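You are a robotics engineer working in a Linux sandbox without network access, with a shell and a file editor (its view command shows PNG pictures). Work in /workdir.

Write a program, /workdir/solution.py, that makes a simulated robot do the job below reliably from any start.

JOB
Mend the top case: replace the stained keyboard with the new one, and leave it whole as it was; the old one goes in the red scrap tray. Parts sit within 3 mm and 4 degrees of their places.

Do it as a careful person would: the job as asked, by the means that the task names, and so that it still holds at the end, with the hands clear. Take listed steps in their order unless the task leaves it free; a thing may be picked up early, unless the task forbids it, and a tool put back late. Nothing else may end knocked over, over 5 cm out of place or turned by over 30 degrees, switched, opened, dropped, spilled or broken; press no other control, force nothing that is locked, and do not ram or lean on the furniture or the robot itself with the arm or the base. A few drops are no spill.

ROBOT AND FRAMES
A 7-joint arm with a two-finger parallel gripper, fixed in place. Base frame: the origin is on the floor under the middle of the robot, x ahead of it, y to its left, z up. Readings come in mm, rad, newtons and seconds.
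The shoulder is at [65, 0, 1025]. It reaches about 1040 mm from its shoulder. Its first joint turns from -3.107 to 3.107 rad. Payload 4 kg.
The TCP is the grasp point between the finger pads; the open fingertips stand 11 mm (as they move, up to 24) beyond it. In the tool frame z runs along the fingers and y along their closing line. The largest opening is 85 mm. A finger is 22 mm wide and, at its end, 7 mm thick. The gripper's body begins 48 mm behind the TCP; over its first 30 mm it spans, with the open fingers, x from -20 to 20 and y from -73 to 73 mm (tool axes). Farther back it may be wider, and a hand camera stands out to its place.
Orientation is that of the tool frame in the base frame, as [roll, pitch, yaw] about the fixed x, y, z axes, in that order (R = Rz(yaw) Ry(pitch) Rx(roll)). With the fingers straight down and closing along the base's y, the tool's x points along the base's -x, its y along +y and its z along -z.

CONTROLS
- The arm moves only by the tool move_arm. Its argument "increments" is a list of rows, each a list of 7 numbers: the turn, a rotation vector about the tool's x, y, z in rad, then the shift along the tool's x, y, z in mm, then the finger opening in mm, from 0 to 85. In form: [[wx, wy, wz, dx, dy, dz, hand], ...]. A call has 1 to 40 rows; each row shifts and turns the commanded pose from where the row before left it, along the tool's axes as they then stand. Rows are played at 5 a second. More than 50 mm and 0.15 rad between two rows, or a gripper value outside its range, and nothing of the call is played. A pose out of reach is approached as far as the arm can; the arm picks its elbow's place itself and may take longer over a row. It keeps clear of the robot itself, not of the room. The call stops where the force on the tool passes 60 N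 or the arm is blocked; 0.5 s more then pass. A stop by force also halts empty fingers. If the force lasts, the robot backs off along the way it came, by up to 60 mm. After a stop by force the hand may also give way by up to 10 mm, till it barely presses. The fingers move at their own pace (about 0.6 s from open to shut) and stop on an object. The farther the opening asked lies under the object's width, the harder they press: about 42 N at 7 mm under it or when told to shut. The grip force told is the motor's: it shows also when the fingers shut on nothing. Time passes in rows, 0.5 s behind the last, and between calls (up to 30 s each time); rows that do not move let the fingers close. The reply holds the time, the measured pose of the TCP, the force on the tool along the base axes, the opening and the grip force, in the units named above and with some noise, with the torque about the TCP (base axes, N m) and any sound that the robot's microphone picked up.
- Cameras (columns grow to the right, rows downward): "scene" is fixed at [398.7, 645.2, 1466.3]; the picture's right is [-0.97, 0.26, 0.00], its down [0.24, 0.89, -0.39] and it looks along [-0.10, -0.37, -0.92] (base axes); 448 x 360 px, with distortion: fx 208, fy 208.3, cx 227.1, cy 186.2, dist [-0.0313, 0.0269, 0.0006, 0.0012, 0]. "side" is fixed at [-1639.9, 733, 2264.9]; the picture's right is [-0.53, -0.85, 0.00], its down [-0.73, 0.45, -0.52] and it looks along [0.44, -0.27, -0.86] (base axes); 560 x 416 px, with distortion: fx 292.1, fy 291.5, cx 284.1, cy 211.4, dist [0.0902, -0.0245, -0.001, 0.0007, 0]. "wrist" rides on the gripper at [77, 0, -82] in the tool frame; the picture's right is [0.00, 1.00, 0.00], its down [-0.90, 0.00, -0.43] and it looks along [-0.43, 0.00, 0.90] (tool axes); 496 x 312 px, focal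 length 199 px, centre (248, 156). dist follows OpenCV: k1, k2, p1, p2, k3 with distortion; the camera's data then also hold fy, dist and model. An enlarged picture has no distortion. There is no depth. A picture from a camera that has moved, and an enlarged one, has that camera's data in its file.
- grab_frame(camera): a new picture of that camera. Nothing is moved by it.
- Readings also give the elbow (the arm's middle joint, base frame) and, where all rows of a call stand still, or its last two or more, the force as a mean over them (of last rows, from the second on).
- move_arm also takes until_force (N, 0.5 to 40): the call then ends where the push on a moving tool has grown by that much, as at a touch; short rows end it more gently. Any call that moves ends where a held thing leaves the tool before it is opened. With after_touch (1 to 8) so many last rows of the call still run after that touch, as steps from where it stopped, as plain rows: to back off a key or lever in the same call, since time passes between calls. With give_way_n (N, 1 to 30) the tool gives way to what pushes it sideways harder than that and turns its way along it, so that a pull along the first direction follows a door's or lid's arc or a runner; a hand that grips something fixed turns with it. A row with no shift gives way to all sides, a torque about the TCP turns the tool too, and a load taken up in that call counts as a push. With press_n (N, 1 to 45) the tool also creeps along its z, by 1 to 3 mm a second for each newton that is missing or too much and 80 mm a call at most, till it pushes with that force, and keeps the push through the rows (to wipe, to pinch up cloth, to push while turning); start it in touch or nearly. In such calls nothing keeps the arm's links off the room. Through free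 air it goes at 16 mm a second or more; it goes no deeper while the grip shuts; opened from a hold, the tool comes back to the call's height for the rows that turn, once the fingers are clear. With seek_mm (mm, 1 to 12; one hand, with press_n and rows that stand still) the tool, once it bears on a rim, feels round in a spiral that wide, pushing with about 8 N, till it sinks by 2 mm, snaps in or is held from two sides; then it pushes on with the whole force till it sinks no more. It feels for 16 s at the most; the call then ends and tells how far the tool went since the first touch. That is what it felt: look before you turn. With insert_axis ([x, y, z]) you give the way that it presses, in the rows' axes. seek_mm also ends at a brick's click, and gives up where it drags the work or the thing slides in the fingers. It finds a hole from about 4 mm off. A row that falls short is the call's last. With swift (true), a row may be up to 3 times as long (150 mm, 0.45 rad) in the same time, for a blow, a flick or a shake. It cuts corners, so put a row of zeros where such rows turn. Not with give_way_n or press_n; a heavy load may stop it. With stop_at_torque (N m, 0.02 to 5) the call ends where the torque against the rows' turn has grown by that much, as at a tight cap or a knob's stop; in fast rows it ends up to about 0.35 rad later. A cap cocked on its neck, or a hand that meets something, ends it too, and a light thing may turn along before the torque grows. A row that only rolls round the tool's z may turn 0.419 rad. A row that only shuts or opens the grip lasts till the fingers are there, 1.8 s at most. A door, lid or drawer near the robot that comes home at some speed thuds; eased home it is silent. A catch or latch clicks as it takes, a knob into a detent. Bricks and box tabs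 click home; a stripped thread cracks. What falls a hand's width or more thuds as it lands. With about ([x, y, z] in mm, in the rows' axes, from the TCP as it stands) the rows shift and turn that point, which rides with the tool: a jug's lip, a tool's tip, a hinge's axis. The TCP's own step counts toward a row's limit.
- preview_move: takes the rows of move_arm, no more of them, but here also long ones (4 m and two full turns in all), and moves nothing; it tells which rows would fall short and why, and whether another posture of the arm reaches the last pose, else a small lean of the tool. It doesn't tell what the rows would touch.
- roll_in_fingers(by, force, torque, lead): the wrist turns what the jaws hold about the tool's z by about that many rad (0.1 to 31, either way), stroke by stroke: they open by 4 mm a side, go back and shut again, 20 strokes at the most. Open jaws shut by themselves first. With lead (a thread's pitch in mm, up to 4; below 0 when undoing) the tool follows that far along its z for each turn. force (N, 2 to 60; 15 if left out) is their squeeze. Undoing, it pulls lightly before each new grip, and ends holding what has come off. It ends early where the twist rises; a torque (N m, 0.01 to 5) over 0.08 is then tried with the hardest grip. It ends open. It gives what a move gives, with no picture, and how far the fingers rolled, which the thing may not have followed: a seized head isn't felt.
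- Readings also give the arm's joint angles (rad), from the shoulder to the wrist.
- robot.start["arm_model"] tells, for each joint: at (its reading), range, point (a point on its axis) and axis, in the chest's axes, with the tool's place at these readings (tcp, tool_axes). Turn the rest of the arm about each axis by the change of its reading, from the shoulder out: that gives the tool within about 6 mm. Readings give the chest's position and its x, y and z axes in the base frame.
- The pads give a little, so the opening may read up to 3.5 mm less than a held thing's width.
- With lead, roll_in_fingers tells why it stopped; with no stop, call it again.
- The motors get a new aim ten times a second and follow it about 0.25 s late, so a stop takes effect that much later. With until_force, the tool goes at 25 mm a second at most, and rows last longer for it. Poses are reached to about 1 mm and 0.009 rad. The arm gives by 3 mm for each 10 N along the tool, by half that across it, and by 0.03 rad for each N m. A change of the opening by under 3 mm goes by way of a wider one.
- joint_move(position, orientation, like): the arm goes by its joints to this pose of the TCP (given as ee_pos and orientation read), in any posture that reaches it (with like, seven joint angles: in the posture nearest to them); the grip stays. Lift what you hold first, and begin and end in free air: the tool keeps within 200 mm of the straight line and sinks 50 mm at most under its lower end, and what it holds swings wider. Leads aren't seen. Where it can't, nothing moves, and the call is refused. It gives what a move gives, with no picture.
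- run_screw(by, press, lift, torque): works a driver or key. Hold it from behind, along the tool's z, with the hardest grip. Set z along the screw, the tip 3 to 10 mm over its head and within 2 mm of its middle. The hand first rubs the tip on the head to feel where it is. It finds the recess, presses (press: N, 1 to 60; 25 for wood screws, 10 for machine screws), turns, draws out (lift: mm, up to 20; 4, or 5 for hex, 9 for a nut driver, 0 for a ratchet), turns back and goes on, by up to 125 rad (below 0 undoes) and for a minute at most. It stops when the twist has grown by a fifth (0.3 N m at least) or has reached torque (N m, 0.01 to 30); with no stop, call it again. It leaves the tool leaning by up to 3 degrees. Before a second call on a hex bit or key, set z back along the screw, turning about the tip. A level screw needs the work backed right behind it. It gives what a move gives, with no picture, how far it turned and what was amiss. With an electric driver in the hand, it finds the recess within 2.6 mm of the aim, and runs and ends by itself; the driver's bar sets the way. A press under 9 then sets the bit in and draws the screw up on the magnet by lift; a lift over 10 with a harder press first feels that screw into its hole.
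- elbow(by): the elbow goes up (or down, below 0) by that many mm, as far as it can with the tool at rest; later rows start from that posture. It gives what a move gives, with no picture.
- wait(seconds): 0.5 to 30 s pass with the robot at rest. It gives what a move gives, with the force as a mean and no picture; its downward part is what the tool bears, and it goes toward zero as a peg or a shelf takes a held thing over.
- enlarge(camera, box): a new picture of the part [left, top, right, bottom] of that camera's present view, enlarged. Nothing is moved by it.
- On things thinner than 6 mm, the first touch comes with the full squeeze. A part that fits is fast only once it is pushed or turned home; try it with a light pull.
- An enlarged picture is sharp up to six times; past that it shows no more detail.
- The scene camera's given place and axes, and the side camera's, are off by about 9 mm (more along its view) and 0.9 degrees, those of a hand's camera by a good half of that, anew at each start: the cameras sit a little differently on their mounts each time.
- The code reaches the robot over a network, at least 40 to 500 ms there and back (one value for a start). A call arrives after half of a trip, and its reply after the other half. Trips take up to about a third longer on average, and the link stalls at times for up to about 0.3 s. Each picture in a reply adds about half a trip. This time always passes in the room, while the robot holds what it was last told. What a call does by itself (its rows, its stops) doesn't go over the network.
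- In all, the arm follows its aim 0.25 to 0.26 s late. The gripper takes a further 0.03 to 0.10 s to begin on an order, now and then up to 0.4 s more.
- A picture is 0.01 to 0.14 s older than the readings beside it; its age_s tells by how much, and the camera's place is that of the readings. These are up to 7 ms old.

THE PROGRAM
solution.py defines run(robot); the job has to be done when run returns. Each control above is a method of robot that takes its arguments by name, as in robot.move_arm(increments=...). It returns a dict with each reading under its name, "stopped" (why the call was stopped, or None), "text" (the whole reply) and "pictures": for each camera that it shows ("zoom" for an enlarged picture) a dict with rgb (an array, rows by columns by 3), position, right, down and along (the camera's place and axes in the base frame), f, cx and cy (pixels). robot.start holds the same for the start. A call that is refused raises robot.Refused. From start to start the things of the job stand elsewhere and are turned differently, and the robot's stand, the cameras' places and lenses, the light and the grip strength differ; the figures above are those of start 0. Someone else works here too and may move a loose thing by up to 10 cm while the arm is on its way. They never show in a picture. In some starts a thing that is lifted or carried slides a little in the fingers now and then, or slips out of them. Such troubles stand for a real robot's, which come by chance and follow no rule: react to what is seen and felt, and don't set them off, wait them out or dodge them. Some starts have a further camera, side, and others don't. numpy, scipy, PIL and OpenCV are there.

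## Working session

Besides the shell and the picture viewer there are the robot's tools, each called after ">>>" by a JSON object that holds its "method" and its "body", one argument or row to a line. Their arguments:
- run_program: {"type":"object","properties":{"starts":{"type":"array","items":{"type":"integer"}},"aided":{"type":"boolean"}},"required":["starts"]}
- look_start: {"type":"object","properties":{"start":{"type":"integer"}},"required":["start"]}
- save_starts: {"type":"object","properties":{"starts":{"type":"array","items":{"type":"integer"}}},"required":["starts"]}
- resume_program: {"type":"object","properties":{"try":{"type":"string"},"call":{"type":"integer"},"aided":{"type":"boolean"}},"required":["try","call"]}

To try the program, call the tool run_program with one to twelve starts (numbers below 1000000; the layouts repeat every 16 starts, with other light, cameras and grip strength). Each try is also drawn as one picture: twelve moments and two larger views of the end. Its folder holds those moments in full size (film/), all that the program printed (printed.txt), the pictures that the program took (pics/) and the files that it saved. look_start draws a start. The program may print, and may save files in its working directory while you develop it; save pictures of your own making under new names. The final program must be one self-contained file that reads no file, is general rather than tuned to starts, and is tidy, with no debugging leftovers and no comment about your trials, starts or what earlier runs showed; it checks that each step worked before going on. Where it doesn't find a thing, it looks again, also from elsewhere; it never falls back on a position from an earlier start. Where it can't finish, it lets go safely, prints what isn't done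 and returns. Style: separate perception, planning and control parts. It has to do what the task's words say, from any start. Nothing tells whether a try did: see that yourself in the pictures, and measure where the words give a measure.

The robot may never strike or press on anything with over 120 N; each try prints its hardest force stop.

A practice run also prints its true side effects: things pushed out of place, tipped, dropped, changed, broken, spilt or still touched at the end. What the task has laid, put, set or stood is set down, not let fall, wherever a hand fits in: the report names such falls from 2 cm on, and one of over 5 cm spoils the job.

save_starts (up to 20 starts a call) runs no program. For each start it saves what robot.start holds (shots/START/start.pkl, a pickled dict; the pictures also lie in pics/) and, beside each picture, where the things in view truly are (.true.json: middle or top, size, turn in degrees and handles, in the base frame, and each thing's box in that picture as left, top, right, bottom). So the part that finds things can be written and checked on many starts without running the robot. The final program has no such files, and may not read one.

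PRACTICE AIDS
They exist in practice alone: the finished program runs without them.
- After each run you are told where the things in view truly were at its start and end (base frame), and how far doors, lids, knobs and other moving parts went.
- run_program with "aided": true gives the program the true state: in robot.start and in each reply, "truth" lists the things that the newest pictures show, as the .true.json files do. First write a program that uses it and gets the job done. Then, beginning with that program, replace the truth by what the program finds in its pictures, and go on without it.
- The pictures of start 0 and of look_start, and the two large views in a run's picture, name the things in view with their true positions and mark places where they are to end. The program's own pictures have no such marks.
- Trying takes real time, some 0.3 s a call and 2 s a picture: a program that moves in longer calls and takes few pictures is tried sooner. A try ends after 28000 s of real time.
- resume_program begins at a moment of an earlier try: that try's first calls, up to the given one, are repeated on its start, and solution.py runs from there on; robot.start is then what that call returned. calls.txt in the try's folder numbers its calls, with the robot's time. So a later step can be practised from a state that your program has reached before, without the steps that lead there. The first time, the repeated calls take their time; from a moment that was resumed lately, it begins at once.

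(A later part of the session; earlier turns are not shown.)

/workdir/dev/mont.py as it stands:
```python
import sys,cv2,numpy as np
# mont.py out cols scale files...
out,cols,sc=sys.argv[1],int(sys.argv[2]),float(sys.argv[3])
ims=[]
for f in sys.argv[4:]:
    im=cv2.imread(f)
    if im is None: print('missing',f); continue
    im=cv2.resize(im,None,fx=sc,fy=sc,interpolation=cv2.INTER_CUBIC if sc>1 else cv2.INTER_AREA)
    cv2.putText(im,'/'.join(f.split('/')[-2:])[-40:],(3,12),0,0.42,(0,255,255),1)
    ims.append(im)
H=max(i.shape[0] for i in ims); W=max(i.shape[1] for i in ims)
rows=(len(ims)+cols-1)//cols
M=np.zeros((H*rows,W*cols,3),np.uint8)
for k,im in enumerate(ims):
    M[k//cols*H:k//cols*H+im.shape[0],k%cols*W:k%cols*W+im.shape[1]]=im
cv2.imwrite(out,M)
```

```bash
cd /workdir && sed -n 305,326p src/d_find.py; cat dev/shim.py; cat dev/x7.py; cat dev/lib.py; cat dev/vs.py; cat dev/brief.sh; cat dev/sub.py
```

```text
    red, green, blue = np.moveaxis(inside, 2, 0)
    ivory = (red > blue + 0.02) & (np.abs(red - green - 0.05) < 0.15) & (green > np.log(90))
    glaring = blur(colours.min(2), 1) > np.log(255)
    return blur(np.sort(change, 0)[:6].mean(0) * np.exp(-3 * roughness), 1) * (ivory | glaring)


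def cap_candidates(view, plane, extent):
    """Scores and places of cap-like spots in a plane, with or without a hole; the best first."""
    colours, shown = view.plan(plane, extent, 1)
    filled = cv2.morphologyEx(colours, cv2.MORPH_CLOSE,
                              cv2.getStructuringElement(cv2.MORPH_ELLIPSE, (9, 9)))
    score = np.maximum(ivory_spots(colours), 0.8 * ivory_spots(filled))
    score *= ndimage.binary_erosion(shown, iterations=4)
    peaks = np.argwhere((score == ndimage.maximum_filter(score, 13)) & (score > 0.12))
    middle = np.array(score.shape) // 2
    found = [(score[tuple(peak)], plane @ flat(*(peak - middle)[::-1])) for peak in peaks]
    return sorted(found, key=lambda spot: -spot[0])


def shows_cap(view, pose):
    return any(score > 0.35 and apart(spot, pose) < 4
               for score, spot in cap_candidates(view, raised(pose, CAP_HEIGHT / 2), (36, 36)))


# ---- development shim (not part of the final program)
import pickle as _pk, functools as _ft, time as _tm, traceback as _tb
np.set_printoptions(suppress=True, precision=2, linewidth=170)
import builtins as _bi
_LOG = open('log.txt', 'w')
def print(*a, **k):
    _bi.print(*a, file=_LOG, flush=True)
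    if not str(a[0]).startswith(' '): _bi.print(*a)
_S = dict(n=0, job=None, truth=None, calls=0)
_NAMES = {'plate': 'backing plate', 'bracket': 'steel bracket'}
def _show(p):
    return '%s y%.2f rp%s' % (p[:3, 3].round(2), np.degrees(yaw_of(p)), np.degrees(untwist(inv(flat(yaw=yaw_of(p))) @ p)[:2]).round(2))
def _incase(p):
    j = _S['job'] and _S['job'].bench
    return _show(inv(j.case) @ p) if j and j.case is not None else _show(p)
class _Robot:
    def __init__(s, r): s._r = r; s.start = r.start; s.Refused = r.Refused
    def __getattr__(s, name):
        f = getattr(s._r, name)
        def g(**kw):
            r = f(**kw); _S['calls'] += 1
            if r.get('truth'): _S['truth'] = r['truth']
            if r.get('elbow') and r.get('joint angles'):
                q = np.abs(r['joint angles']); m = _S.setdefault('q', np.zeros(7)); _S['q'] = np.maximum(m, q); _S['elbow'] = min(_S.get('elbow', 9999), r['elbow'][2])
            if name == 'elbow': print('  ELBOW', r['elbow'], r['joint angles'])
            if name not in ('grab_frame', 'enlarge'):
                odd = [l for l in r['text'].splitlines() if l.startswith('heard')]
                guard = {k: v for k, v in kw.items() if k != 'increments'}
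                if guard or r['stopped'] or odd or VERBOSE:
                    j = _S['job'].bench; tool = frame(Rotation.from_euler('xyz', r['orientation']).as_matrix(), r['ee_pos'])
                    tip = apply(inv(j.case) @ tool, [0, 0, FINGER_REACH]) if j.case is not None else tool[:3, 3]
                    print('      #%d t%.0f' % (_S['calls'], r['clock']), guard, 'tip', tip.round(2), 'F', r.get('mean force', r['wrist_force']), 'w', r['width'], 'q', np.round(r['joint angles'], 1), (r['stopped'] or '')[:60], odd or '')
            return r
        return g
VERBOSE = False
_view = Arm.view
def _v(self, picture):
    v = _view(self, picture); _S['n'] += 1; j = _S['job'].bench
    d = dict(picture); d['rgb'] = cv2.imencode('.png', np.asarray(picture['rgb']))[1]
    _pk.dump(dict(pic=d, mount=self.hand.mount, corr=self.hand.correction, w=self.reply['width'], truth=_S['truth'], case=j.case), open('v%03d.pkl' % _S['n'], 'wb'))
    return v
Arm.view = _v
def _true(name, pose):
    c = [t for t in (_S['truth'] or []) if t['name'] == _NAMES.get(name, name) and 'centre' in t]
    if not c: return ''
    t = min(c, key=lambda t: norm(np.array(t['centre']) - pose[:3, 3]))
    return '| true-est xy %s yaw %.1f tilt %s z %s' % ((np.array(t['centre'][:2]) - pose[:2, 3]).round(1), (t['yaw'] - np.degrees(yaw_of(pose)) + 45) % 90 - 45, t['tilt'], t['foot_top_z'])
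def _wrap(owner, name, after):
    f = owner[name] if isinstance(owner, dict) else getattr(owner, name)
    @_ft.wraps(f)
    def g(*a, **k):
        r = f(*a, **k); after(r, *a); return r
    if isinstance(owner, dict): owner[name] = g
    else: setattr(owner, name, g)
_G = globals()
_wrap(_G, 'calibrate', lambda r, v, c, h, *s: print('  cal', _show(r.pose), 'sup %.2f' % r.support, 'corr', untwist(h.correction)[:3] * 1000, untwist(h.correction)[3:], _true('plate', r.pose)))
_wrap(_G, 'find_holder', lambda r, *a: print('  holder %.2f' % r[0], _show(r[1])))
_wrap(_G, 'recognise', lambda r, *a: print('  v%d recognise %.2f' % (_S['n'], r.support), _incase(r.pose)))
_wrap(_G, 'find_tray', lambda r, *a: print('  v%d tray' % _S['n'], r and ('%.2f' % r.support, _incase(r.pose)), [t for t in (_S['truth'] or []) if 'tray' in t['name']][:1], r and _show(r.pose)))
_wrap(_G, 'is_plain', lambda r, v, p, s: print('  v%d plain' % _S['n'], r, _incase(p)))
_wrap(_G, 'choose_grasp', lambda r, *a: print('  grasp', r and (r[0][:3, 2].round(2), r[0][:3, 0].round(2), _incase(r[1]))))
_wrap(Part, 'locate', lambda r, p: print('  located', p.name, _incase(p.pose), _true(p.name, p.pose)))
_wrap(Part, 'pick', lambda r, p, g: print('  v%d pick' % _S['n'], p.name, r, _incase(p.pose)))
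_wrap(Part, 'is_seated', lambda r, p: print('  seated', p.name, r))
_wrap(Part, 'lower', lambda r, p, g: print('  lower', p.name, '%.2f' % r, _show(inv(g) @ p.arm.pose @ p.in_tool)))
_wrap(Part, 'gauge', lambda r, p: print('  v%d gauge' % _S['n'], p.name, r, 'sup %.2f' % _S.get('sup', -1), 'handle', apply(p.in_tool, [*p.shape.handle, 0]), 'x', (p.in_tool[:3, 0] * 1000).round(), 'y', (p.in_tool[:3, 1] * 1000).round(), _true(p.name, p.arm.pose @ p.in_tool)))
_wrap(Cap, 'locate', lambda r, p: print('  located', p.name, p.stance, _incase(p.pose), _true('retaining cap', p.pose)))
_wrap(Cap, 'measure', lambda r, p, l: print('  v%d cap' % _S['n'], p.name, r, '%.2f' % _S.get('sup', -1), _incase(p.pose), _true('retaining cap', p.pose)))
_wrap(Cap, 'take', lambda r, p, *a: r or print('  take FAILED', p.name))
_wrap(_G, 'identify_cap', lambda r, v, g: print('  v%d identify %.2f' % (_S['n'], r[0].support), r[1], _incase(r[0].pose), _true('retaining cap', r[0].pose)))
_wrap(_G, 'shows_cap', lambda r, v, p: r or print('  v%d cap NOT SHOWN' % _S['n'], _incase(p), _true('retaining cap', p)))
_wrap(SheetLook, 'fit', lambda r, *a: _S.update(sup=r.support))
_wrap(KeyboardLook, 'fit', lambda r, *a: _S.update(sup=r.support))
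_wrap(_G, 'fit_cap', lambda r, *a: _S.update(sup=r.support))
_wrap(Arm, 'move', lambda r, a, g, *k: r or print('  MOVE FELL SHORT', a.error(g), _incase(g), a.reply['joint angles'], a.reply['stopped']))
_init = Job.__init__
def _i(self, robot):
    _S['job'] = self; _init(self, robot)
Job.__init__ = _i
_run = run
def run(robot):
    t = _tm.process_time()
    try: _run(_Robot(robot))
    except Exception: print(_tb.format_exc())
    print('END clock', _S['job'].arm.reply['clock'], 'calls', _S['calls'], 'views', _S['n'], 'cpu %.0f' % (_tm.process_time() - t), 'max q', _S.get('q'), 'min elbow', _S.get('elbow'))

# ---- dev only: lets go of the carried thing now and then, to test the recovery
_play = Arm.play
_F = dict(rng=None, left=4, last=-99)
def _faulty(self, rows, **guard):
    if _F['rng'] is None: _F['rng'] = np.random.default_rng(int(np.asarray(self.robot.start['pictures']['wrist']['rgb'], float).sum()))
    rng = _F['rng']
    long = sum(norm(r[3:5]) for r in rows) > 25
    import inspect
    callers = [f.function for f in inspect.stack(0)]
    p = P_CAP if 'bring' in callers else P_PART if 'carry' in callers else 0
    if self.holding and not guard and long and 'tip_over' not in callers and _F['left'] and _S['calls'] > _F['last'] + 45 and rng.random() < p:
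        k = int(rng.integers(1, max(2, min(len(rows), 38) - 2)))
        rr = [[*map(float, r), 0.0 if i < k else 22.0] for i, r in enumerate(rows[:k + 2])]
        self.reply = self.robot.move_arm(increments=rr)
        self.holding = False; _F['left'] -= 1; _F['last'] = _S['calls']
        print('INJECTED at', _incase(self.pose))
        raise Slipped('injected')
    return _play(self, rows, **guard)
Arm.play = _faulty
P_CAP, P_PART = 0.2, 0.25
import pickle,glob,time,json,os
for f in sorted(glob.glob('/workdir/src/[a-g]_*.py')): exec(compile(open(f).read(),f,'exec'))
np.set_printoptions(suppress=True,precision=3,linewidth=170)
def show(p): return 'xyz %s yaw %.2f rp %s'%(p[:3,3].round(2),np.degrees(yaw_of(p)),np.degrees(untwist(inv(flat(yaw=yaw_of(p)))@p)[:2]).round(2))
def draw(view,marks_pose_list,name,scale=2):
    im=cv2.resize(view.rgb[:,:,::-1].astype(np.uint8),None,fx=scale,fy=scale,interpolation=cv2.INTER_CUBIC)
    for m,pose in marks_pose_list:
        if not len(m.points): continue
        r=misfit(m,pose)
        for p,e in zip(view.pixels(apply(pose,m.points)),r):
            cv2.circle(im,(int(p[0]*scale*16),int(p[1]*scale*16)),24,(0,255,0) if abs(e)<0.8 else (0,0,255),-1,cv2.LINE_AA,4)
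    cv2.imwrite(name,im)
def rundir(run):
    r,_,s=str(run).partition('s'); return f'/workdir/runs/{int(r):03d}_start{s or "*"}'
def rec(run,n):
    d=pickle.load(open(glob.glob(rundir(run)+f'/v{n:03d}.pkl')[0],'rb')); p=dict(d['pic']); p['rgb']=cv2.imdecode(p['rgb'],1)
    h=HandCamera(d['mount']); h.correction=d['corr']; h.doubt=2
    v=View(p,h,d['w']); v.case=d['case']; v.truth=d['truth']; return v
# vs.py run cols scale n...   montage of recorded views; run like 15s3
import sys,pickle,glob,cv2,numpy as np,subprocess
run=sys.argv[1]; fs=[]
for a in sys.argv[4:]:
    r=a.split(':')[0] if ':' in a else run; a=a.split(':')[-1]
    k,_,s=r.partition('s')
    for n in (range(int(a.split('-')[0]),int(a.split('-')[1])+1) if '-' in a else [int(a)]):
        g=glob.glob(f'/workdir/runs/{int(k):03d}_start{s or "*"}/v{n:03d}.pkl')
        if not g: continue
        d=pickle.load(open(g[0],'rb')); f=f'/tmp/{r}_v{n}.png'; cv2.imwrite(f,cv2.imdecode(d['pic']['rgb'],1)[:,:,::-1]); fs.append(f)
subprocess.run(['python3','/workdir/dev/mont.py','/tmp/m.png',sys.argv[2],sys.argv[3]]+fs)
#!/bin/sh
# brief.sh dir : log without the routine guarded calls
f=/workdir/runs/$1/log.txt; [ -f $f ] || f=/workdir/runs/$1/printed.txt
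grep -v "^      #" $f | sed "s/ \+/ /g; s/stained keyboard/old/; s/new keyboard/new/; s/\[{'name.*//" | cut -c1-175
def sub(f,a,b,n=1):
    f='/workdir/'+f; s=open(f).read(); assert a in s,(f,a); open(f,'w').write(s.replace(a,b,n))
def between(f,a,b,new):
    """replace from the start of a up to (not including) b"""
    f='/workdir/'+f; s=open(f).read(); i=s.index(a); j=s.index(b,i+len(a)) if b else len(s); open(f,'w').write(s[:i]+new+s[j:])
```

```bash
cd /workdir && ls runs | tail -20; dev/brief.sh 022_start54 | head -150
```

```text
019_start15
019_start3
020_start11
020_start12
020_start13
020_start14
020_start15
020_start21
021_start32
021_start33
021_start34
021_start35
021_start36
021_start47
022_start54
022_start55
022_start56
022_start57
022_start58
022_start63
 holder 0.54 [460.9 442.3 750. ] y134.00 rp[0. 0.]
 holder 0.43 [466.9 442.3 750. ] y136.00 rp[0. 0.]
 holder 0.46 [461.05 450.78 750. ] y136.00 rp[0. 0.]
 cal [484.13 469.83 749.59] y-45.04 rp[0. 0.] sup 0.96 corr [-0.8 3.14 3.98] [ 1.86 -1.98 3.95] | true-est xy [-0.1 0.2] yaw 0.0 tilt 0 z [758.0, 770.0]
 cal [484.19 469.84 749.6 ] y-45.02 rp[0. 0.] sup 0.91 corr [-0.6 3.26 3.78] [ 1.81 -2. 4.26] | true-est xy [-0.2 0.2] yaw 0.0 tilt 0 z [758.0, 770.0]
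 v20 cap near right cap True 0.88 [163.92 -44.4 15.9 ] y90.00 rp[0. 0.] | true-est xy [0.3 0.5] yaw 0.0 tilt 0 z [760.0, 771.0]
 v21 cap near right cap True 1.00 [108.79 -81.96 8.6 ] y90.00 rp[0. 0.] | true-est xy [0.9 1. ] yaw 0.0 tilt 0 z [753.0, 764.0]
 v23 cap far right cap True 0.83 [163.96 43.67 15.9 ] y90.00 rp[0. 0.] | true-est xy [0. 0.3] yaw 0.0 tilt 0 z [760.0, 771.0]
 v24 cap far right cap True 1.00 [146.05 -81.64 8.6 ] y90.00 rp[0. 0.] | true-est xy [0.3 1.2] yaw 0.0 tilt 0 z [753.0, 764.0]
 v26 cap far left cap True 0.96 [-163.95 43.52 17.5 ] y90.00 rp[0. 0.] | true-est xy [0.9 0.4] yaw 0.0 tilt 0 z [762.0, 773.0]
INJECTED at [-148.65 -64.35 52. ] y90.23 rp[179.97 -0. ]
The far left cap has slipped out of the fingers.
 v31 identify 0.46 lying down [-36.06 -96.02 13.53] y121.99 rp[0. 0.] | true-est xy [-37.8 131.5] yaw 9.0 tilt 87 z [759.0, 775.0]
 v31 identify 1.00 lying down [-155.38 -29.86 18.33] y-145.17 rp[0. 0.] | true-est xy [-0.2 0.4] yaw 6.2 tilt 87 z [759.0, 775.0]
 v33 identify 0.92 lying down [-155.47 -29.62 18.16] y-143.45 rp[0. 0.] | true-est xy [-0.3 0.1] yaw 4.5 tilt 87 z [759.0, 775.0]
 located far left cap lying down [-155.47 -29.62 18.16] y-143.45 rp[0. 0.] | true-est xy [-0.3 0.1] yaw 4.5 tilt 87 z [759.0, 775.0]
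 v34 cap far left cap True 0.81 [-155.77 -29.43 18.16] y-144.29 rp[0. 0.] | true-est xy [-0.3 -0.2] yaw 5.3 tilt 87 z [759.0, 775.0]
 take FAILED far left cap
 v39 identify 0.62 lying down [-32.55 -98.54 3.5 ] y78.44 rp[0. 0.] | true-est xy [-54.5 131.8] yaw 11.6 tilt 0 z [762.0, 773.0]
 v41 identify 0.44 lying down [-33.19 -98.51 4.22] y89.27 rp[0. 0.] | true-est xy [-54. 131.3] yaw 0.8 tilt 0 z [762.0, 773.0]
 v41 identify 1.00 lying down [-157.28 -26.92 14.63] y-145.82 rp[0. 0.] | true-est xy [0. 0.9] yaw -0.2 tilt 90 z [760.0, 775.0]
 v43 identify 0.94 lying down [-157.07 -26.63 18.61] y-145.62 rp[0. 0.] | true-est xy [-0.3 0.9] yaw -0.4 tilt 90 z [760.0, 775.0]
 located far left cap lying down [-157.07 -26.63 18.61] y-145.62 rp[0. 0.] | true-est xy [-0.3 0.9] yaw -0.4 tilt 90 z [760.0, 775.0]
 v44 cap far left cap True 1.00 [-157.24 -26.5 18.61] y-145.94 rp[0. 0.] | true-est xy [-0.3 0.7] yaw -0.0 tilt 90 z [760.0, 775.0]
 take FAILED far left cap
 v49 identify 1.00 lying down [-157.01 -26.95 14.84] y-145.81 rp[0. 0.] | true-est xy [-0.1 0.2] yaw -0.2 tilt 90 z [760.0, 775.0]
 v51 identify 0.94 lying down [-156.99 -26.65 18.28] y-146.01 rp[0. 0.] | true-est xy [-0.4 -0.1] yaw 0.0 tilt 90 z [760.0, 775.0]
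 located far left cap lying down [-156.99 -26.65 18.28] y-146.01 rp[0. 0.] | true-est xy [-0.4 -0.1] yaw 0.0 tilt 90 z [760.0, 775.0]
 v52 cap far left cap True 1.00 [-156.74 -26.52 18.28] y-146.09 rp[0. 0.] | true-est xy [-0.6 0. ] yaw 0.1 tilt 90 z [760.0, 775.0]
 v57 identify 1.00 lying down [-56.65 -89. 8.06] y-167.44 rp[0. 0.] | true-est xy [ 0.8 -0. ] yaw -5.5 tilt 87 z [751.0, 767.0]
 v59 identify 0.95 lying down [-56.41 -88.65 10.19] y-167.70 rp[0. 0.] | true-est xy [ 0.4 -0.1] yaw -5.3 tilt 87 z [751.0, 767.0]
 located far left cap lying down [-56.41 -88.65 10.19] y-167.70 rp[0. 0.] | true-est xy [ 0.4 -0.1] yaw -5.3 tilt 87 z [751.0, 767.0]
 v60 cap far left cap True 0.96 [-56.66 -88.6 10.19] y13.63 rp[0. 0.] | true-est xy [ 0.5 -0.3] yaw -6.6 tilt 87 z [751.0, 767.0]
 v65 identify 1.00 upright [-59.27 -88.76 7.23] y90.00 rp[0. 0.] | true-est xy [0.5 1. ] yaw 37.0 tilt 0 z [753.0, 764.0]
 v67 identify 0.98 upright [-59.11 -88.51 9.61] y90.00 rp[0. 0.] | true-est xy [0.2 0.9] yaw 37.0 tilt 0 z [753.0, 764.0]
 located far left cap upright [-59.11 -88.51 9.61] y90.00 rp[0. 0.] | true-est xy [0.2 0.9] yaw 37.0 tilt 0 z [753.0, 764.0]
 v68 cap far left cap True 1.00 [-58.93 -88.35 9.61] y90.00 rp[0. 0.] | true-est xy [-0. 0.9] yaw 37.0 tilt 0 z [753.0, 764.0]
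 v69 cap far left cap True 1.00 [-145.18 -82.31 8.6 ] y90.00 rp[0. 0.] | true-est xy [0.7 0.6] yaw 37.0 tilt 0 z [753.0, 764.0]
 v71 cap near left cap False 0.58 [-164. -44. 17.5] y90.00 rp[0. 0.] | true-est xy [ 6.9 -9.7] yaw 10.0 tilt 0 z [761.0, 772.0]
 take FAILED near left cap
 v76 identify 0.95 upright [-156.61 -46.96 14.76] y90.00 rp[0. 0.] | true-est xy [-0.3 0.6] yaw 8.0 tilt 0 z [761.0, 772.0]
 v78 identify 0.90 upright [-156.81 -46.65 17.92] y90.00 rp[0. 0.] | true-est xy [-0.4 0.2] yaw 8.0 tilt 0 z [761.0, 772.0]
 located near left cap upright [-156.81 -46.65 17.92] y90.00 rp[0. 0.] | true-est xy [-0.4 0.2] yaw 8.0 tilt 0 z [761.0, 772.0]
 v79 cap near left cap True 0.88 [-156.73 -46.52 17.92] y90.00 rp[0. 0.] | true-est xy [-0.5 0.2] yaw 8.0 tilt 0 z [761.0, 772.0]
 v80 cap near left cap True 1.00 [-107.41 -82.16 8.6 ] y90.00 rp[0. 0.] | true-est xy [0.9 0.3] yaw 4.0 tilt 0 z [753.0, 764.0]
 grasp (array([ 0., -0., -1.]), array([1., 0., 0.]), '[ 104. -123. 4.5] y180.00 rp[0. 0.]')
 v81 pick bracket True [-153. -0. 11.3] y90.00 rp[0. 0.]
 v82 gauge bracket None sup 1.00 handle [ 2.58 -0.11 25.52] x [1000. -1. 0.] y [ -1. -1000. 0.] | true-est xy [0.3 0.5] yaw -0.1 tilt 1 z [780.0, 792.0]
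 v83 gauge bracket None sup 1.00 handle [ 2.59 -0.08 25.54] x [1000. -2. 1.] y [ -2. -1000. 0.] | true-est xy [0.6 1. ] yaw -0.1 tilt 1 z [781.0, 793.0]
 v84 gauge bracket None sup 0.93 handle [ 2.21 0.07 25.55] x [1000. -2. 1.] y [ -2. -1000. 1.] | true-est xy [-1. 1.] yaw -0.1 tilt 1 z [781.0, 793.0]
 lower bracket -0.43 [-0.22 0.67 -0.43] y0.03 rp[0.17 0.08]
 v85 recognise 0.98 [ 102.76 -124.37 3.43] y179.85 rp[0.14 0.91]
 located bracket [ 102.76 -124.37 3.43] y179.85 rp[0.14 0.91] | true-est xy [0.2 0.8] yaw 0.2 tilt 0 z [753.0, 764.0]
 grasp (array([ 0., 0., -1.]), array([-1., 0., 0.]), '[ -0. -224. -8.5] y0.00 rp[0. 0.]')
 v86 plain True [ -0. -211. -8.5] y0.00 rp[0. 0.]
 grasp (array([ 0., 0., -1.]), array([-1., 0., 0.]), '[ -0. -224. -8.5] y0.00 rp[0. 0.]')
 v86 pick plate True [-0. -0. 9.9] y0.00 rp[0. 0.]
 v87 gauge plate None sup 0.92 handle [-0.99 -0.15 25.46] x [-1000. -2. -2.] y [ -2. 1000. -2.] | true-est xy [-0.7 0.8] yaw 0.1 tilt 0 z [781.0, 793.0]
 v88 gauge plate None sup 0.92 handle [-1.02 -0.2 25.44] x [-1000. -3. -3.] y [ -3. 1000. -3.] | true-est xy [-0.4 0.9] yaw 0.2 tilt 0 z [780.0, 792.0]
 v89 gauge plate None sup 0.89 handle [-0.96 -0.17 25.43] x [-1000. -2. -3.] y [ -2. 1000. -3.] | true-est xy [-0.9 0.6] yaw 0.6 tilt 0 z [780.0, 795.0]
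 lower plate 0.08 [-0.25 0.29 0.08] y0.02 rp[-0.25 0.09]
 v90 recognise 0.93 [ -1.74 -224.23 -10.35] y0.01 rp[-1.52 -1.05]
 located plate [ -1.74 -224.23 -10.35] y0.01 rp[-1.52 -1.05] | true-est xy [ 0.7 -0.6] yaw 0.0 tilt 0 z [740.0, 751.0]
 v92 recognise 1.00 [-344.97 -63.27 -4.7 ] y104.10 rp[ 0.08 -0.02]
 v93 recognise 1.00 [-344.8 -63.14 -4.9 ] y104.07 rp[-0. 0.01]
 located new [-344.8 -63.14 -4.9 ] y104.07 rp[-0. 0.01] | true-est xy [ 0.2 -0.1] yaw -0.1 tilt 0 z [740.0, 761.0]
 v94 tray ('1.00', '[336.67 -45.72 13.27] y91.07 rp[-0. -0.]') 
 v95 tray ('1.00', '[336.68 -45.58 13.47] y91.09 rp[0. 0.01]') 
 grasp (array([ 0., 0., -1.]), array([-1., 0., 0.]), '[336.68 -45.59 -1.13] y-88.91 rp[-0. -0.01]')
 v95 pick old True [-0. -0. 8.5] y0.00 rp[0. 0.]
 v96 gauge old None sup 1.00 handle [-0.52 0.31 25.44] x [-1000. 2. 4.] y [ 2. 1000. -2.] | true-est xy [-1.1 0.7] yaw 0.1 tilt 0 z [781.0, 803.0]
 v97 gauge old None sup 1.00 handle [-0.51 0.31 25.39] x [-1000. 3. 6.] y [ 3. 1000. -4.] | true-est xy [-0.7 0.8] yaw 0.1 tilt 0 z [782.0, 803.0]
 v98 gauge old None sup 1.00 handle [-0.5 0.29 25.35] x [-1000. 3. 8.] y [ 3. 1000. -5.] | true-est xy [-0.4 0.1] yaw -0.0 tilt 1 z [779.0, 805.0]
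 v99 gauge old None sup 1.00 handle [-0.51 0.29 25.33] x [-1000. 3. 8.] y [ 3. 1000. -6.] | true-est xy [0.4 0.4] yaw -0.1 tilt 1 z [779.0, 803.0]
 v100 gauge old None sup 1.00 handle [-0.51 0.28 25.32] x [-1000. 3. 8.] y [ 3. 1000. -6.] | true-est xy [0.6 1.1] yaw 0.1 tilt 1 z [780.0, 804.0]
 lower old 0.57 [-0.05 -0.12 0.57] y-0.09 rp[0.16 0.35]
 v101 tray ('1.00', '[336.77 -45.59 13.35] y91.11 rp[0. 0.]') 
 v102 recognise 1.00 [336.3 -44.99 -0.71] y-89.20 rp[ 0.03 -0.09]
 located old [336.3 -44.99 -0.71] y-89.20 rp[ 0.03 -0.09] | true-est xy [-0.1 -0.1] yaw 0.2 tilt 0 z [744.0, 765.0]
 v104 recognise 1.00 [-344.55 -63.29 -4.94] y104.09 rp[0.01 0.02]
 located new [-344.55 -63.29 -4.94] y104.09 rp[0.01 0.02] | true-est xy [0.1 0.2] yaw -0.1 tilt 0 z [740.0, 761.0]
 grasp (array([ 0., -0., -1.]), array([1., 0., 0.]), '[-0. -0. 8.4] y0.00 rp[0. 0.]')
 v105 pick new True [-344.61 -63.94 -4.39] y104.09 rp[ 0.03 -0.01]
 v106 gauge new None sup 1.00 handle [ 0.05 -0.18 25.46] x [1000. 1. -3.] y [ 1. -1000. -2.] | true-est xy [-0. -0.1] yaw -0.1 tilt 0 z [780.0, 802.0]
 v107 gauge new None sup 1.00 handle [ 0.05 -0.14 25.42] x [1000. 1. -5.] y [ 1. -1000. -3.] | true-est xy [0.2 0.1] yaw -0.1 tilt 0 z [781.0, 804.0]
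 v108 gauge new None sup 1.00 handle [ 0.06 -0.11 25.39] x [1000. 1. -6.] y [ 1. -1000. -4.] | true-est xy [0.5 0.2] yaw -0.2 tilt 0 z [781.0, 803.0]
 v109 gauge new None sup 1.00 handle [ 0.08 -0.1 25.37] x [1000. 1. -6.] y [ 1. -1000. -4.] | true-est xy [ 1. -0.7] yaw 0.1 tilt 1 z [779.0, 803.0]
 v110 gauge new None sup 1.00 handle [ 0.08 -0.1 25.35] x [1000. 1. -7.] y [ 1. -1000. -4.] | true-est xy [0.5 0.1] yaw 0.0 tilt 0 z [782.0, 804.0]
 lower new -0.10 [-0.28 0.33 -0.1 ] y-0.01 rp[ 0.11 -0.26]
 v111 recognise 1.00 [ 0.7 -0.13 8.3 ] y-0.05 rp[-0.02 0.01]
 located new [ 0.7 -0.13 8.3 ] y-0.05 rp[-0.02 0.01] | true-est xy [0.4 0.7] yaw 0.1 tilt 0 z [753.0, 774.0]
 seated new True
 v113 recognise 0.93 [ -1.78 -224.58 -9.31] y-0.08 rp[ 0.18 -0.8 ]
 located plate [ -1.78 -224.58 -9.31] y-0.08 rp[ 0.18 -0.8 ] | true-est xy [ 0.9 -0.4] yaw 0.1 tilt 0 z [740.0, 751.0]
 grasp (array([ 0., 0., -1.]), array([-1., 0., 0.]), '[-0. -0. 9.9] y0.00 rp[0. 0.]')
 v114 pick plate True [ 0.41 -224.52 -8.56] y0.26 rp[ 0.16 -0.75]
 v115 gauge plate None sup 0.95 handle [ 0.58 -0.16 25.44] x [-1000. -1. 2.] y [ -1. 1000. 1.] | true-est xy [-0.2 0.3] yaw -0.1 tilt 0 z [780.0, 792.0]
 v116 gauge plate None sup 0.89 handle [ 0.6 -0.12 25.39] x [-1000. -1. 4.] y [ -1. 1000. 1.] | true-est xy [-0.3 1.1] yaw -0.1 tilt 0 z [780.0, 794.0]
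 v117 gauge plate None sup 0.89 handle [ 0.63 -0.12 25.34] x [-1000. -1. 7.] y [ -1. 1000. 1.] | true-est xy [0. 0.8] yaw -0.1 tilt 1 z [780.0, 796.0]
 lower plate -0.14 [-0.09 0.19 -0.14] y0.16 rp[-0.02 -0.3 ]
 v118 recognise 0.97 [-0.53 0.06 9.55] y0.03 rp[0.06 0.05]
 located plate [-0.53 0.06 9.55] y0.03 rp[0.06 0.05] | true-est xy [0.1 0.7] yaw -0.0 tilt 0 z [758.0, 770.0]
 seated plate True
 v119 recognise 0.96 [ 102.51 -124.32 3.3 ] y179.93 rp[-0.48 1.52]
 located bracket [ 102.51 -124.32 3.3 ] y179.93 rp[-0.48 1.52] | true-est xy [0.3 0.6] yaw 0.1 tilt 0 z [753.0, 764.0]
 grasp (array([ 0., -0., -1.]), array([1., 0., 0.]), '[-153. -0. 11.4] y90.00 rp[0. 0.]')
 v120 pick bracket True [ 104.23 -123.95 4.55] y-179.75 rp[-0.46 1.51]
 v121 gauge bracket None sup 0.88 handle [ 0.32 -0.22 25.48] x [1000. -1. -1.] y [ -1. -1000. -0.] | true-est xy [-1.4 1.1] yaw -0.4 tilt 0 z [781.0, 793.0]
 v122 gauge bracket None sup 0.88 handle [ 0.19 -0.22 25.47] x [1000. -1. -1.] y [ -1. -1000. -0.] | true-est xy [-1. 1.5] yaw -0.6 tilt 2 z [779.0, 794.0]
INJECTED at [-120.95 -9.61 57. ] y98.31 rp[-179.96 0. ]
The bracket has slipped out of the fingers.
 v123 recognise 0.98 [-112.3 -22.82 11.79] y105.47 rp[5.19 3.09]
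 located bracket [-112.3 -22.82 11.79] y105.47 rp[5.19 3.09] | true-est xy [0.3 0.9] yaw -0.5 tilt 3 z [760.0, 776.0]
 grasp (array([ 0., -0., -1.]), array([1., 0., 0.]), '[-153. -0. 11.4] y90.00 rp[0. 0.]')
 v124 pick bracket True [-112.59 -24.3 12.68] y105.97 rp[5.22 3.03]
 v125 gauge bracket None sup 0.96 handle [-0.45 -0.28 25.49] x [1000. -1. -1.] y [ -1. -1000. 0.] | true-est xy [1. 1.3] yaw -0.1 tilt 5 z [779.0, 795.0]
 v126 gauge bracket None sup 0.96 handle [-0.38 -0.24 25.48] x [1000. -2. -1.] y [ -2. -1000. 0.] | true-est xy [0.6 0.8] yaw -0.0 tilt 2 z [779.0, 796.0]
 v127 gauge bracket None sup 0.96 handle [-0.39 -0.22 25.47] x [1000. -3. -2.] y [ -3. -1000. 0.] | true-est xy [0.9 0.8] yaw -0.0 tilt 3 z [778.0, 795.0]
 lower bracket -0.90 [-0.85 -0.24 -0.9 ] y0.46 rp[0.42 1.25]
 v128 recognise 1.00 [-152.43 -0.15 10.2 ] y89.93 rp[ 2.79 -0.15]
 located bracket [-152.43 -0.15 10.2 ] y89.93 rp[ 2.79 -0.15] | true-est xy [0.7 0.4] yaw 0.1 tilt 0 z [760.0, 771.0]
 seated bracket True
 v129 cap NOT SHOWN [-107.41 -82.16 8.6 ] y90.00 rp[0. 0.] | true-est xy [-13.1 5.3] yaw -2.0 tilt 0 z [753.0, 764.0]
 v134 identify 0.85 upright [-120.46 -87.73 6.73] y90.00 rp[0. 0.] | true-est xy [ 0. -0.] yaw -2.0 tilt 0 z [753.0, 764.0]
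 v136 identify 0.90 upright [-120.18 -87.48 9.54] y90.00 rp[0. 0.] | true-est xy [-0.4 -0. ] yaw -2.0 tilt 0 z [753.0, 764.0]
 located near left cap upright [-120.18 -87.48 9.54] y90.00 rp[0. 0.] | true-est xy [-0.4 -0. ] yaw -2.0 tilt 0 z [753.0, 764.0]
 v137 cap near left cap True 0.92 [-119.98 -87.21 9.54] y150.00 rp[0. 0.] | true-est xy [-0.7 -0.1] yaw 28.0 tilt 0 z [753.0, 764.0]
 v138 cap near left cap True 0.92 [-107.79 -81.78 8.6 ] y90.00 rp[0. 0.] | true-est xy [0.8 0.7] yaw 28.0 tilt 0 z [753.0, 764.0]
 v139 cap near left cap True 1.00 [-107.92 -81.76 8.6 ] y90.00 rp[0. 0.] | true-est xy [0.9 0.6] yaw 28.0 tilt 0 z [753.0, 764.0]
INJECTED at [-149.78 -51.34 51.3 ] y89.88 rp[-179.91 -0. ]
The near left cap has slipped out of the fingers.
 v144 identify 1.00 upright [-116.68 -74.95 8.29] y90.00 rp[0. 0.] | true-est xy [0.3 0.6] yaw 24.0 tilt 0 z [753.0, 764.0]
 v146 identify 0.98 upright [-116.63 -74.62 9.39] y90.00 rp[0. 0.] | true-est xy [0. 0.4] yaw 24.0 tilt 0 z [753.0, 764.0]
 located near left cap upright [-116.63 -74.62 9.39] y90.00 rp[0. 0.] | true-est xy [0. 0.4] yaw 24.0 tilt 0 z [753.0, 764.0]
 v147 cap near left cap True 0.92 [-116.64 -74.44 9.39] y90.00 rp[0. 0.] | true-est xy [-0.1 0.3] yaw 24.0 tilt 0 z [753.0, 764.0]
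 v148 cap near left cap True 1.00 [-107.84 -82.34 8.6 ] y90.00 rp[0. 0.] | true-est xy [0.3 1.1] yaw 22.0 tilt 0 z [753.0, 764.0]
 v149 cap near left cap True 0.96 [-107.78 -82.3 8.6 ] y90.00 rp[0. 0.] | true-est xy [0.2 1.1] yaw 22.0 tilt 0 z [753.0, 764.0]
 v154 identify 1.00 upright [-108.2 -81.77 7.5 ] y90.00 rp[0. 0.] | true-est xy [0.1 0.4] yaw 22.0 tilt 0 z [753.0, 764.0]
 v156 identify 1.00 upright [-108.06 -81.85 9.27] y90.00 rp[0. 0.] | true-est xy [0.1 0.6] yaw 22.0 tilt 0 z [753.0, 764.0]
 located near left cap upright [-108.06 -81.85 9.27] y90.00 rp[0. 0.] | true-est xy [0.1 0.6] yaw 22.0 tilt 0 z [753.0, 764.0]
 v157 cap near left cap True 1.00 [-108.13 -81.89 9.27] y90.00 rp[0. 0.] | true-est xy [0.2 0.6] yaw 22.0 tilt 0 z [753.0, 764.0]
 v162 identify 1.00 upright [-107.38 -81.72 7.42] y90.00 rp[0. 0.] | true-est xy [ 0.5 -0. ] yaw 22.0 tilt 0 z [753.0, 764.0]
 v164 identify 0.97 upright [-107.15 -81.47 9.7 ] y90.00 rp[0. 0.] | true-est xy [ 0.2 -0. ] yaw 22.0 tilt 0 z [753.0, 764.0]
 located near left cap upright [-107.15 -81.47 9.7 ] y90.00 rp[0. 0.] | true-est xy [ 0.2 -0. ] yaw 22.0 tilt 0 z [753.0, 764.0]
 v165 cap near left cap True 0.92 [-107.15 -81.55 9.7 ] y90.00 rp[0. 0.] | true-est xy [0.2 0. ] yaw 22.0 tilt 0 z [753.0, 764.0]
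 v170 identify 1.00 upright [-108.06 -82.2 7.37] y90.00 rp[0. 0.] | true-est xy [0.3 0.8] yaw 21.0 tilt 0 z [753.0, 764.0]
 v172 identify 0.99 upright [-107.91 -81.75 9.63] y90.00 rp[0. 0.] | true-est xy [-0.1 0.6] yaw 21.0 tilt 0 z [753.0, 764.0]
 located near left cap upright [-107.91 -81.75 9.63] y90.00 rp[0. 0.] | true-est xy [-0.1 0.6] yaw 21.0 tilt 0 z [753.0, 764.0]
 v173 cap near left cap True 0.96 [-108.14 -81.82 9.63] y90.00 rp[0. 0.] | true-est xy [0.1 0.5] yaw 21.0 tilt 0 z [753.0, 764.0]
 v178 identify 1.00 upright [-107.45 -82.46 7.25] y90.00 rp[0. 0.] | true-est xy [0.1 0.4] yaw 21.0 tilt 0 z [753.0, 764.0]
```

```bash
cd /workdir && dev/brief.sh 022_start55 | sed -n '/NOT SHOWN/,$p' | head -80; grep -n "pop\|snap" runs/022_start54/log.txt | cut -c1-260 | head -20
```

```text
10:      #38 t56 {'until_force': 35} tip [163.83 -44.67  26.2 ] F [-0.4, 1.0, -0.7] w 12.3 q [ 0.9  1.   0.6  1.2 -0.6  1.1  0.6]  ['heard: pop']
15:      #57 t81 {'until_force': 35} tip [163.18  44.57  26.6 ] F [0.1, 0.1, 1.4] w 12.5 q [ 0.8  1.2  0.6  0.7 -0.6  1.4  0.4]  ['heard: pop']
20:      #78 t110 {'until_force': 35} tip [-164.13   43.33   28.4 ] F [0.6, 0.4, 0.0] w 12.5 q [ 1.2  1.2  0.6  0.5 -0.6  1.4 -0.1]  ['heard: pop']
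43:      #144 t220 {'until_force': 35} tip [-150.03  -23.64   26.8 ] F [-0.6, -0.3, 0.0] w 12.4 q [ 1.2  1.   0.2  1.  -0.2  1.1  2. ]  ['heard: pop']
328:Stopped, because the near left cap did not snap home. Not done: refit the caps, check the result.
```

```bash
cd /workdir && python3 dev/vs.py 22s55 3 1 100-105
```

```text
(no output)
```

```bash
cd /workdir && dev/brief.sh 022_start55 | grep -n "v8[5-9]\|v9[0-9]\|v1[0-9][0-9]" | head -70
```

```text
98: v85 gauge bracket None sup 1.00 handle [-0.89 -0.08 25.56] x [1000. -1. 2.] y [ -1. -1000. 1.] | true-est xy [0.9 0.1] yaw 0.1 tilt 2 z [780.0, 793.0]
100: v86 recognise 1.00 [-153.34 0.23 10.15] y89.85 rp[ 3.27 -0.92]
103: v88 cap near left cap True 1.00 [-108.39 -81.94 8.6 ] y90.00 rp[0. 0.] | true-est xy [0.9 0.7] yaw 0.1 tilt 0 z [753.0, 764.0]
104: v89 cap far left cap False 0.33 [-145.46 -80.8 8.6 ] y90.00 rp[0. 0.] | true-est xy [13.3 38.6] yaw 0.1 tilt 0 z [762.0, 773.0]
106: v94 identify 0.46 lying down [ -27.68 -101.2 4.16] y-85.97 rp[0. 0.] | true-est xy [-55.5 136.4] yaw -4.0 tilt 0 z [762.0, 773.0]
107: v94 identify 0.73 lying down [-143.89 -98.14 11.83] y179.84 rp[0. 0.] | true-est xy [24.5 52. ] yaw 0.2 tilt 0 z [762.0, 773.0]
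108: v96 identify 0.35 lying down [-144.25 -97.69 10.84] y-18.02 rp[0. 0.] | true-est xy [-32.6 -21.6] yaw 18.1 tilt 0 z [753.0, 764.0]
109: v96 identify 0.77 lying down [ -82.37 -100.03 5.53] y90.97 rp[0. 0.] | true-est xy [-74.7 23.9] yaw -0.9 tilt 0 z [753.0, 764.0]
110: v98 identify 0.49 lying down [ -82.19 -100.3 3.85] y178.96 rp[0. 0.] | true-est xy [-17.6 97.2] yaw 1.1 tilt 0 z [762.0, 773.0]
111: v98 identify 0.69 lying down [-115.18 -99.92 6.71] y90.19 rp[0. 0.] | true-est xy [ 5.4 73.6] yaw -0.1 tilt 0 z [762.0, 773.0]
112: v100 identify 0.47 lying down [-115.58 -99.62 8.66] y-90.29 rp[0. 0.] | true-est xy [ 5.5 73.1] yaw 0.3 tilt 0 z [762.0, 773.0]
113: v105 identify 0.36 upright [-152.57 -137.18 17.3 ] y90.00 rp[0. 0.] | true-est xy [1.2 0.4] yaw 0.1 tilt 0 z [753.0, 764.0]
114: v105 identify 0.35 lying down [-167.72 -54.91 9.53] y-160.60 rp[0. 0.] | true-est xy [10.7 4.6] yaw -19.3 tilt 0 z [762.0, 773.0]
115: v105 identify 0.54 lying down [-176.24 -149.45 14.54] y176.83 rp[0. 0.] | true-est xy [26.6 -7.7] yaw 3.2 tilt 0 z [753.0, 764.0]
116: v105 identify 0.46 lying down [-183.62 -122.68 8.1 ] y111.26 rp[0. 0.] | true-est xy [ 12.9 -31.8] yaw -21.2 tilt 0 z [753.0, 764.0]
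117: v110 identify 0.50 lying down [-182.52 91.48 6.71] y90.96 rp[0. 0.] | true-est xy [ -82.5 -109.3] yaw -0.9 tilt 0 z [762.0, 773.0]
118: v110 identify 0.31 lying down [-32.44 94.56 7.69] y176.44 rp[0. 0.] | true-est xy [-190.7 -5.2] yaw 3.6 tilt 0 z [762.0, 773.0]
119: v110 identify 0.42 lying down [-50.26 95.53 3.68] y-157.26 rp[0. 0.] | true-est xy [-178.8 -18.5] yaw -22.7 tilt 0 z [762.0, 773.0]
120: v110 identify 0.00 upright [-186.34 11.1 0.35] y90.00 rp[0. 0.] | true-est xy [-22.9 -55.2] yaw 0.1 tilt 0 z [762.0, 773.0]
121: v115 identify 0.46 lying down [-191.65 -157.19 1.17] y-124.56 rp[0. 0.] | true-est xy [ 43. -13.1] yaw 34.6 tilt 0 z [753.0, 764.0]
122: v115 identify 0.50 lying down [-172.75 -156.35 10.83] y-148.66 rp[0. 0.] | true-est xy [29. -0.3] yaw -31.3 tilt 0 z [753.0, 764.0]
123: v115 identify 0.50 upside down [-143.35 -62.36 8.01] y90.00 rp[0. 0.] | true-est xy [-1.2 27.1] yaw 0.1 tilt 0 z [762.0, 773.0]
124: v115 identify 0.42 lying down [-141.08 -156.1 11.64] y-179.72 rp[0. 0.] | true-est xy [ 6.5 21.9] yaw -0.2 tilt 0 z [753.0, 764.0]
125: v120 identify 0.45 upright [-193.08 92.93 6.04] y90.00 rp[0. 0.] | true-est xy [ -76. -117.8] yaw 0.1 tilt 0 z [762.0, 773.0]
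126: v120 identify 0.00 upright [-177.07 98.3 2.7 ] y90.00 rp[0. 0.] | true-est xy [ -91.2 -110.3] yaw 0.1 tilt 0 z [762.0, 773.0]
127: v120 identify 0.65 lying down [-152.96 95.92 10.46] y148.65 rp[0. 0.] | true-est xy [-106.5 -91.5] yaw 31.4 tilt 0 z [762.0, 773.0]
128: v122 identify 0.24 lying down [-151.77 96.71 6.73] y-164.95 rp[0. 0.] | true-est xy [-107.9 -91.2] yaw -15.0 tilt 0 z [762.0, 773.0]
129: v122 identify 0.00 upright [-136.23 96.51 8.31] y90.00 rp[0. 0.] | true-est xy [-118.7 -80.1] yaw 0.1 tilt 0 z [762.0, 773.0]
130: v127 identify 0.35 lying down [ 19.73 -124.95 10.3 ] y-179.12 rp[0. 0.] | true-est xy [-129.1 113.7] yaw -0.8 tilt 0 z [753.0, 764.0]
131: v127 identify 0.38 lying down [ -11.46 -123.86 11.05] y159.74 rp[0. 0.] | true-est xy [-107.9 90.9] yaw 20.3 tilt 0 z [753.0, 764.0]
132: v127 identify 0.32 upright [ 8.09 -125.72 8.74] y90.00 rp[0. 0.] | true-est xy [-120.4 106.1] yaw 0.1 tilt 0 z [753.0, 764.0]
133: v127 identify 0.38 lying down [ -27.88 -123.9 11.79] y-152.24 rp[0. 0.] | true-est xy [-96.2 79.3] yaw -27.7 tilt 0 z [753.0, 764.0]
134: v132 identify 0.42 lying down [-16.03 -99.57 11.22] y101.99 rp[0. 0.] | true-est xy [101.2 -74.5] yaw -11.9 tilt 0 z [753.0, 764.0]
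135: v132 identify 0.46 lying down [ 17.25 -94.75 4.54] y91.20 rp[0. 0.] | true-est xy [ 74.2 -54.3] yaw -1.1 tilt 0 z [753.0, 764.0]
136: v132 identify 0.38 lying down [ 12.17 -22.13 8.32] y59.78 rp[0. 0.] | true-est xy [ 26.4 -109.2] yaw 30.3 tilt 0 z [753.0, 764.0]
137: v132 identify 0.38 lying down [ 179.84 -148.01 10.12] y88.97 rp[0. 0.] | true-est xy [23.1 71.4] yaw 1.1 tilt 0 z [753.0, 764.0]
138: v137 identify 0.50 lying down [ 89.8 215.99 12.86] y176.13 rp[0. 0.] 
139: v137 identify 0.50 lying down [ 93.04 109.16 9.21] y83.78 rp[0. 0.] 
140: v137 identify 0.50 lying down [ 76.67 109.08 7.28] y141.84 rp[0. 0.] 
141: v137 identify 0.27 lying down [ 21.31 109.58 9.91] y123.72 rp[0. 0.] 
142: v142 identify 0.38 lying down [182.96 91.98 6.21] y90.09 rp[0. 0.] 
143: v142 identify 0.46 lying down [181.9 0.59 13.57] y86.52 rp[0. 0.] 
144: v142 identify 0.40 upright [183.37 33.07 7.84] y90.00 rp[0. 0.] 
145: v142 identify 0.42 lying down [182.79 -36.38 9.6 ] y118.51 rp[0. 0.] 
146: v147 identify 0.42 lying down [329.38 -61.42 10.86] y113.00 rp[0. 0.] | true-est xy [-143.8 116.1] yaw -22.9 tilt 0 z [753.0, 764.0]
147: v147 identify 0.00 upright [205.22 -97.12 10.7 ] y90.00 rp[0. 0.] | true-est xy [-30.9 53.4] yaw 0.1 tilt 0 z [753.0, 764.0]
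148: v147 identify 0.00 upright [ 204.54 -111.98 10.03] y90.00 rp[0. 0.] | true-est xy [-19.9 63.4] yaw 0.1 tilt 0 z [753.0, 764.0]
149: v147 identify 0.00 upright [ 203.43 -152.89 7.66] y90.00 rp[0. 0.] | true-est xy [ 9.9 91.5] yaw 0.1 tilt 0 z [753.0, 764.0]
150: v152 identify 0.45 upright [205.77 94.09 7.25] y90.00 rp[0. 0.] | true-est xy [-192.6 -54.3] yaw 0.1 tilt 0 z [753.0, 764.0]
151: v152 identify 0.46 lying down [192.09 96.73 2.31] y62.78 rp[0. 0.] | true-est xy [-184.8 -65.8] yaw 27.3 tilt 0 z [753.0, 764.0]
152: v152 identify 0.00 upright [168.91 94.57 10.21] y90.00 rp[0. 0.] | true-est xy [-166.9 -80.7] yaw 0.1 tilt 0 z [753.0, 764.0]
153: v152 identify 0.42 lying down [154.69 95.46 8.45] y-166.24 rp[0. 0.] | true-est xy [-157.5 -91.4] yaw -13.7 tilt 0 z [753.0, 764.0]
154: v157 identify 1.00 upright [-151.93 -136.31 8.31] y130.11 rp[0. 0.] | true-est xy [0.2 0.3] yaw -40.0 tilt 0 z [753.0, 764.0]
155: v159 identify 1.00 upright [-152.11 -135.93 9.99] y130.11 rp[0. 0.] | true-est xy [ 0. -0.1] yaw -40.0 tilt 0 z [753.0, 764.0]
157: v160 cap far left cap True 0.92 [-152.16 -136.18 9.99] y90.00 rp[0. 0.] | true-est xy [0.2 0. ] yaw 0.1 tilt 0 z [753.0, 764.0]
158: v161 cap far left cap True 1.00 [-146.32 -82.25 8.6 ] y90.00 rp[0. 0.] | true-est xy [0.9 0. ] yaw 0.1 tilt 0 z [753.0, 764.0]
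159: v162 cap far left cap True 1.00 [-146.11 -82.2 8.6 ] y90.00 rp[0. 0.] | true-est xy [0.7 0.2] yaw 0.1 tilt 0 z [753.0, 764.0]
160: v163 cap far right cap True 1.00 [145.07 -82.24 8.6 ] y90.00 rp[0. 0.] | true-est xy [1.1 0.3] yaw 0.1 tilt 0 z [753.0, 764.0]
161: v164 cap near right cap True 1.00 [107.36 -81.78 8.6 ] y90.00 rp[0. 0.] | true-est xy [1.4 0.3] yaw 0.1 tilt 0 z [753.0, 764.0]
164: v169 identify 0.92 lying down [139.12 -74. 11.52] y158.06 rp[0. 0.] | true-est xy [0.5 0.3] yaw -5.0 tilt 87 z [751.0, 767.0]
165: v171 identify 0.91 lying down [138.86 -74.09 10.82] y157.82 rp[0. 0.] | true-est xy [0.7 0.2] yaw -4.8 tilt 87 z [751.0, 767.0]
167: v172 cap near right cap True 0.92 [138.74 -74.01 10.82] y156.40 rp[0. 0.] | true-est xy [0.7 0. ] yaw -3.3 tilt 87 z [751.0, 767.0]
168: v177 identify 1.00 lying down [-55.95 -87.07 7.94] y-174.15 rp[0. 0.] | true-est xy [0.5 0.4] yaw -3.8 tilt 89 z [751.0, 767.0]
169: v179 identify 0.96 lying down [-55.97 -86.89 10.74] y-174.42 rp[0. 0.] | true-est xy [0.4 0.3] yaw -3.5 tilt 89 z [751.0, 767.0]
171: v180 cap near right cap True 0.96 [-56. -87.08 10.74] y5.78 rp[0. 0.] | true-est xy [0.5 0.4] yaw -3.7 tilt 89 z [751.0, 767.0]
172: v185 identify 1.00 upright [-56.95 -87.99 7.11] y90.00 rp[0. 0.] | true-est xy [0.9 0.4] yaw 21.1 tilt 0 z [753.0, 764.0]
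173: v187 identify 0.98 upright [-56.85 -87.6 9.66] y90.00 rp[0. 0.] | true-est xy [0.5 0.2] yaw 21.1 tilt 0 z [753.0, 764.0]
175: v188 cap near right cap True 0.92 [-56.87 -87.54 9.66] y90.00 rp[0. 0.] | true-est xy [0.5 0.1] yaw 21.1 tilt 0 z [753.0, 764.0]
176: v189 cap near right cap True 0.95 [107.01 -82.55 8.6 ] y90.00 rp[0. 0.] | true-est xy [1.2 0.6] yaw 21.1 tilt 0 z [753.0, 764.0]
177: v190 cap near right cap True 1.00 [107.12 -82.51 8.6 ] y90.00 rp[0. 0.] | true-est xy [1.1 0.6] yaw 21.1 tilt 0 z [753.0, 764.0]
```

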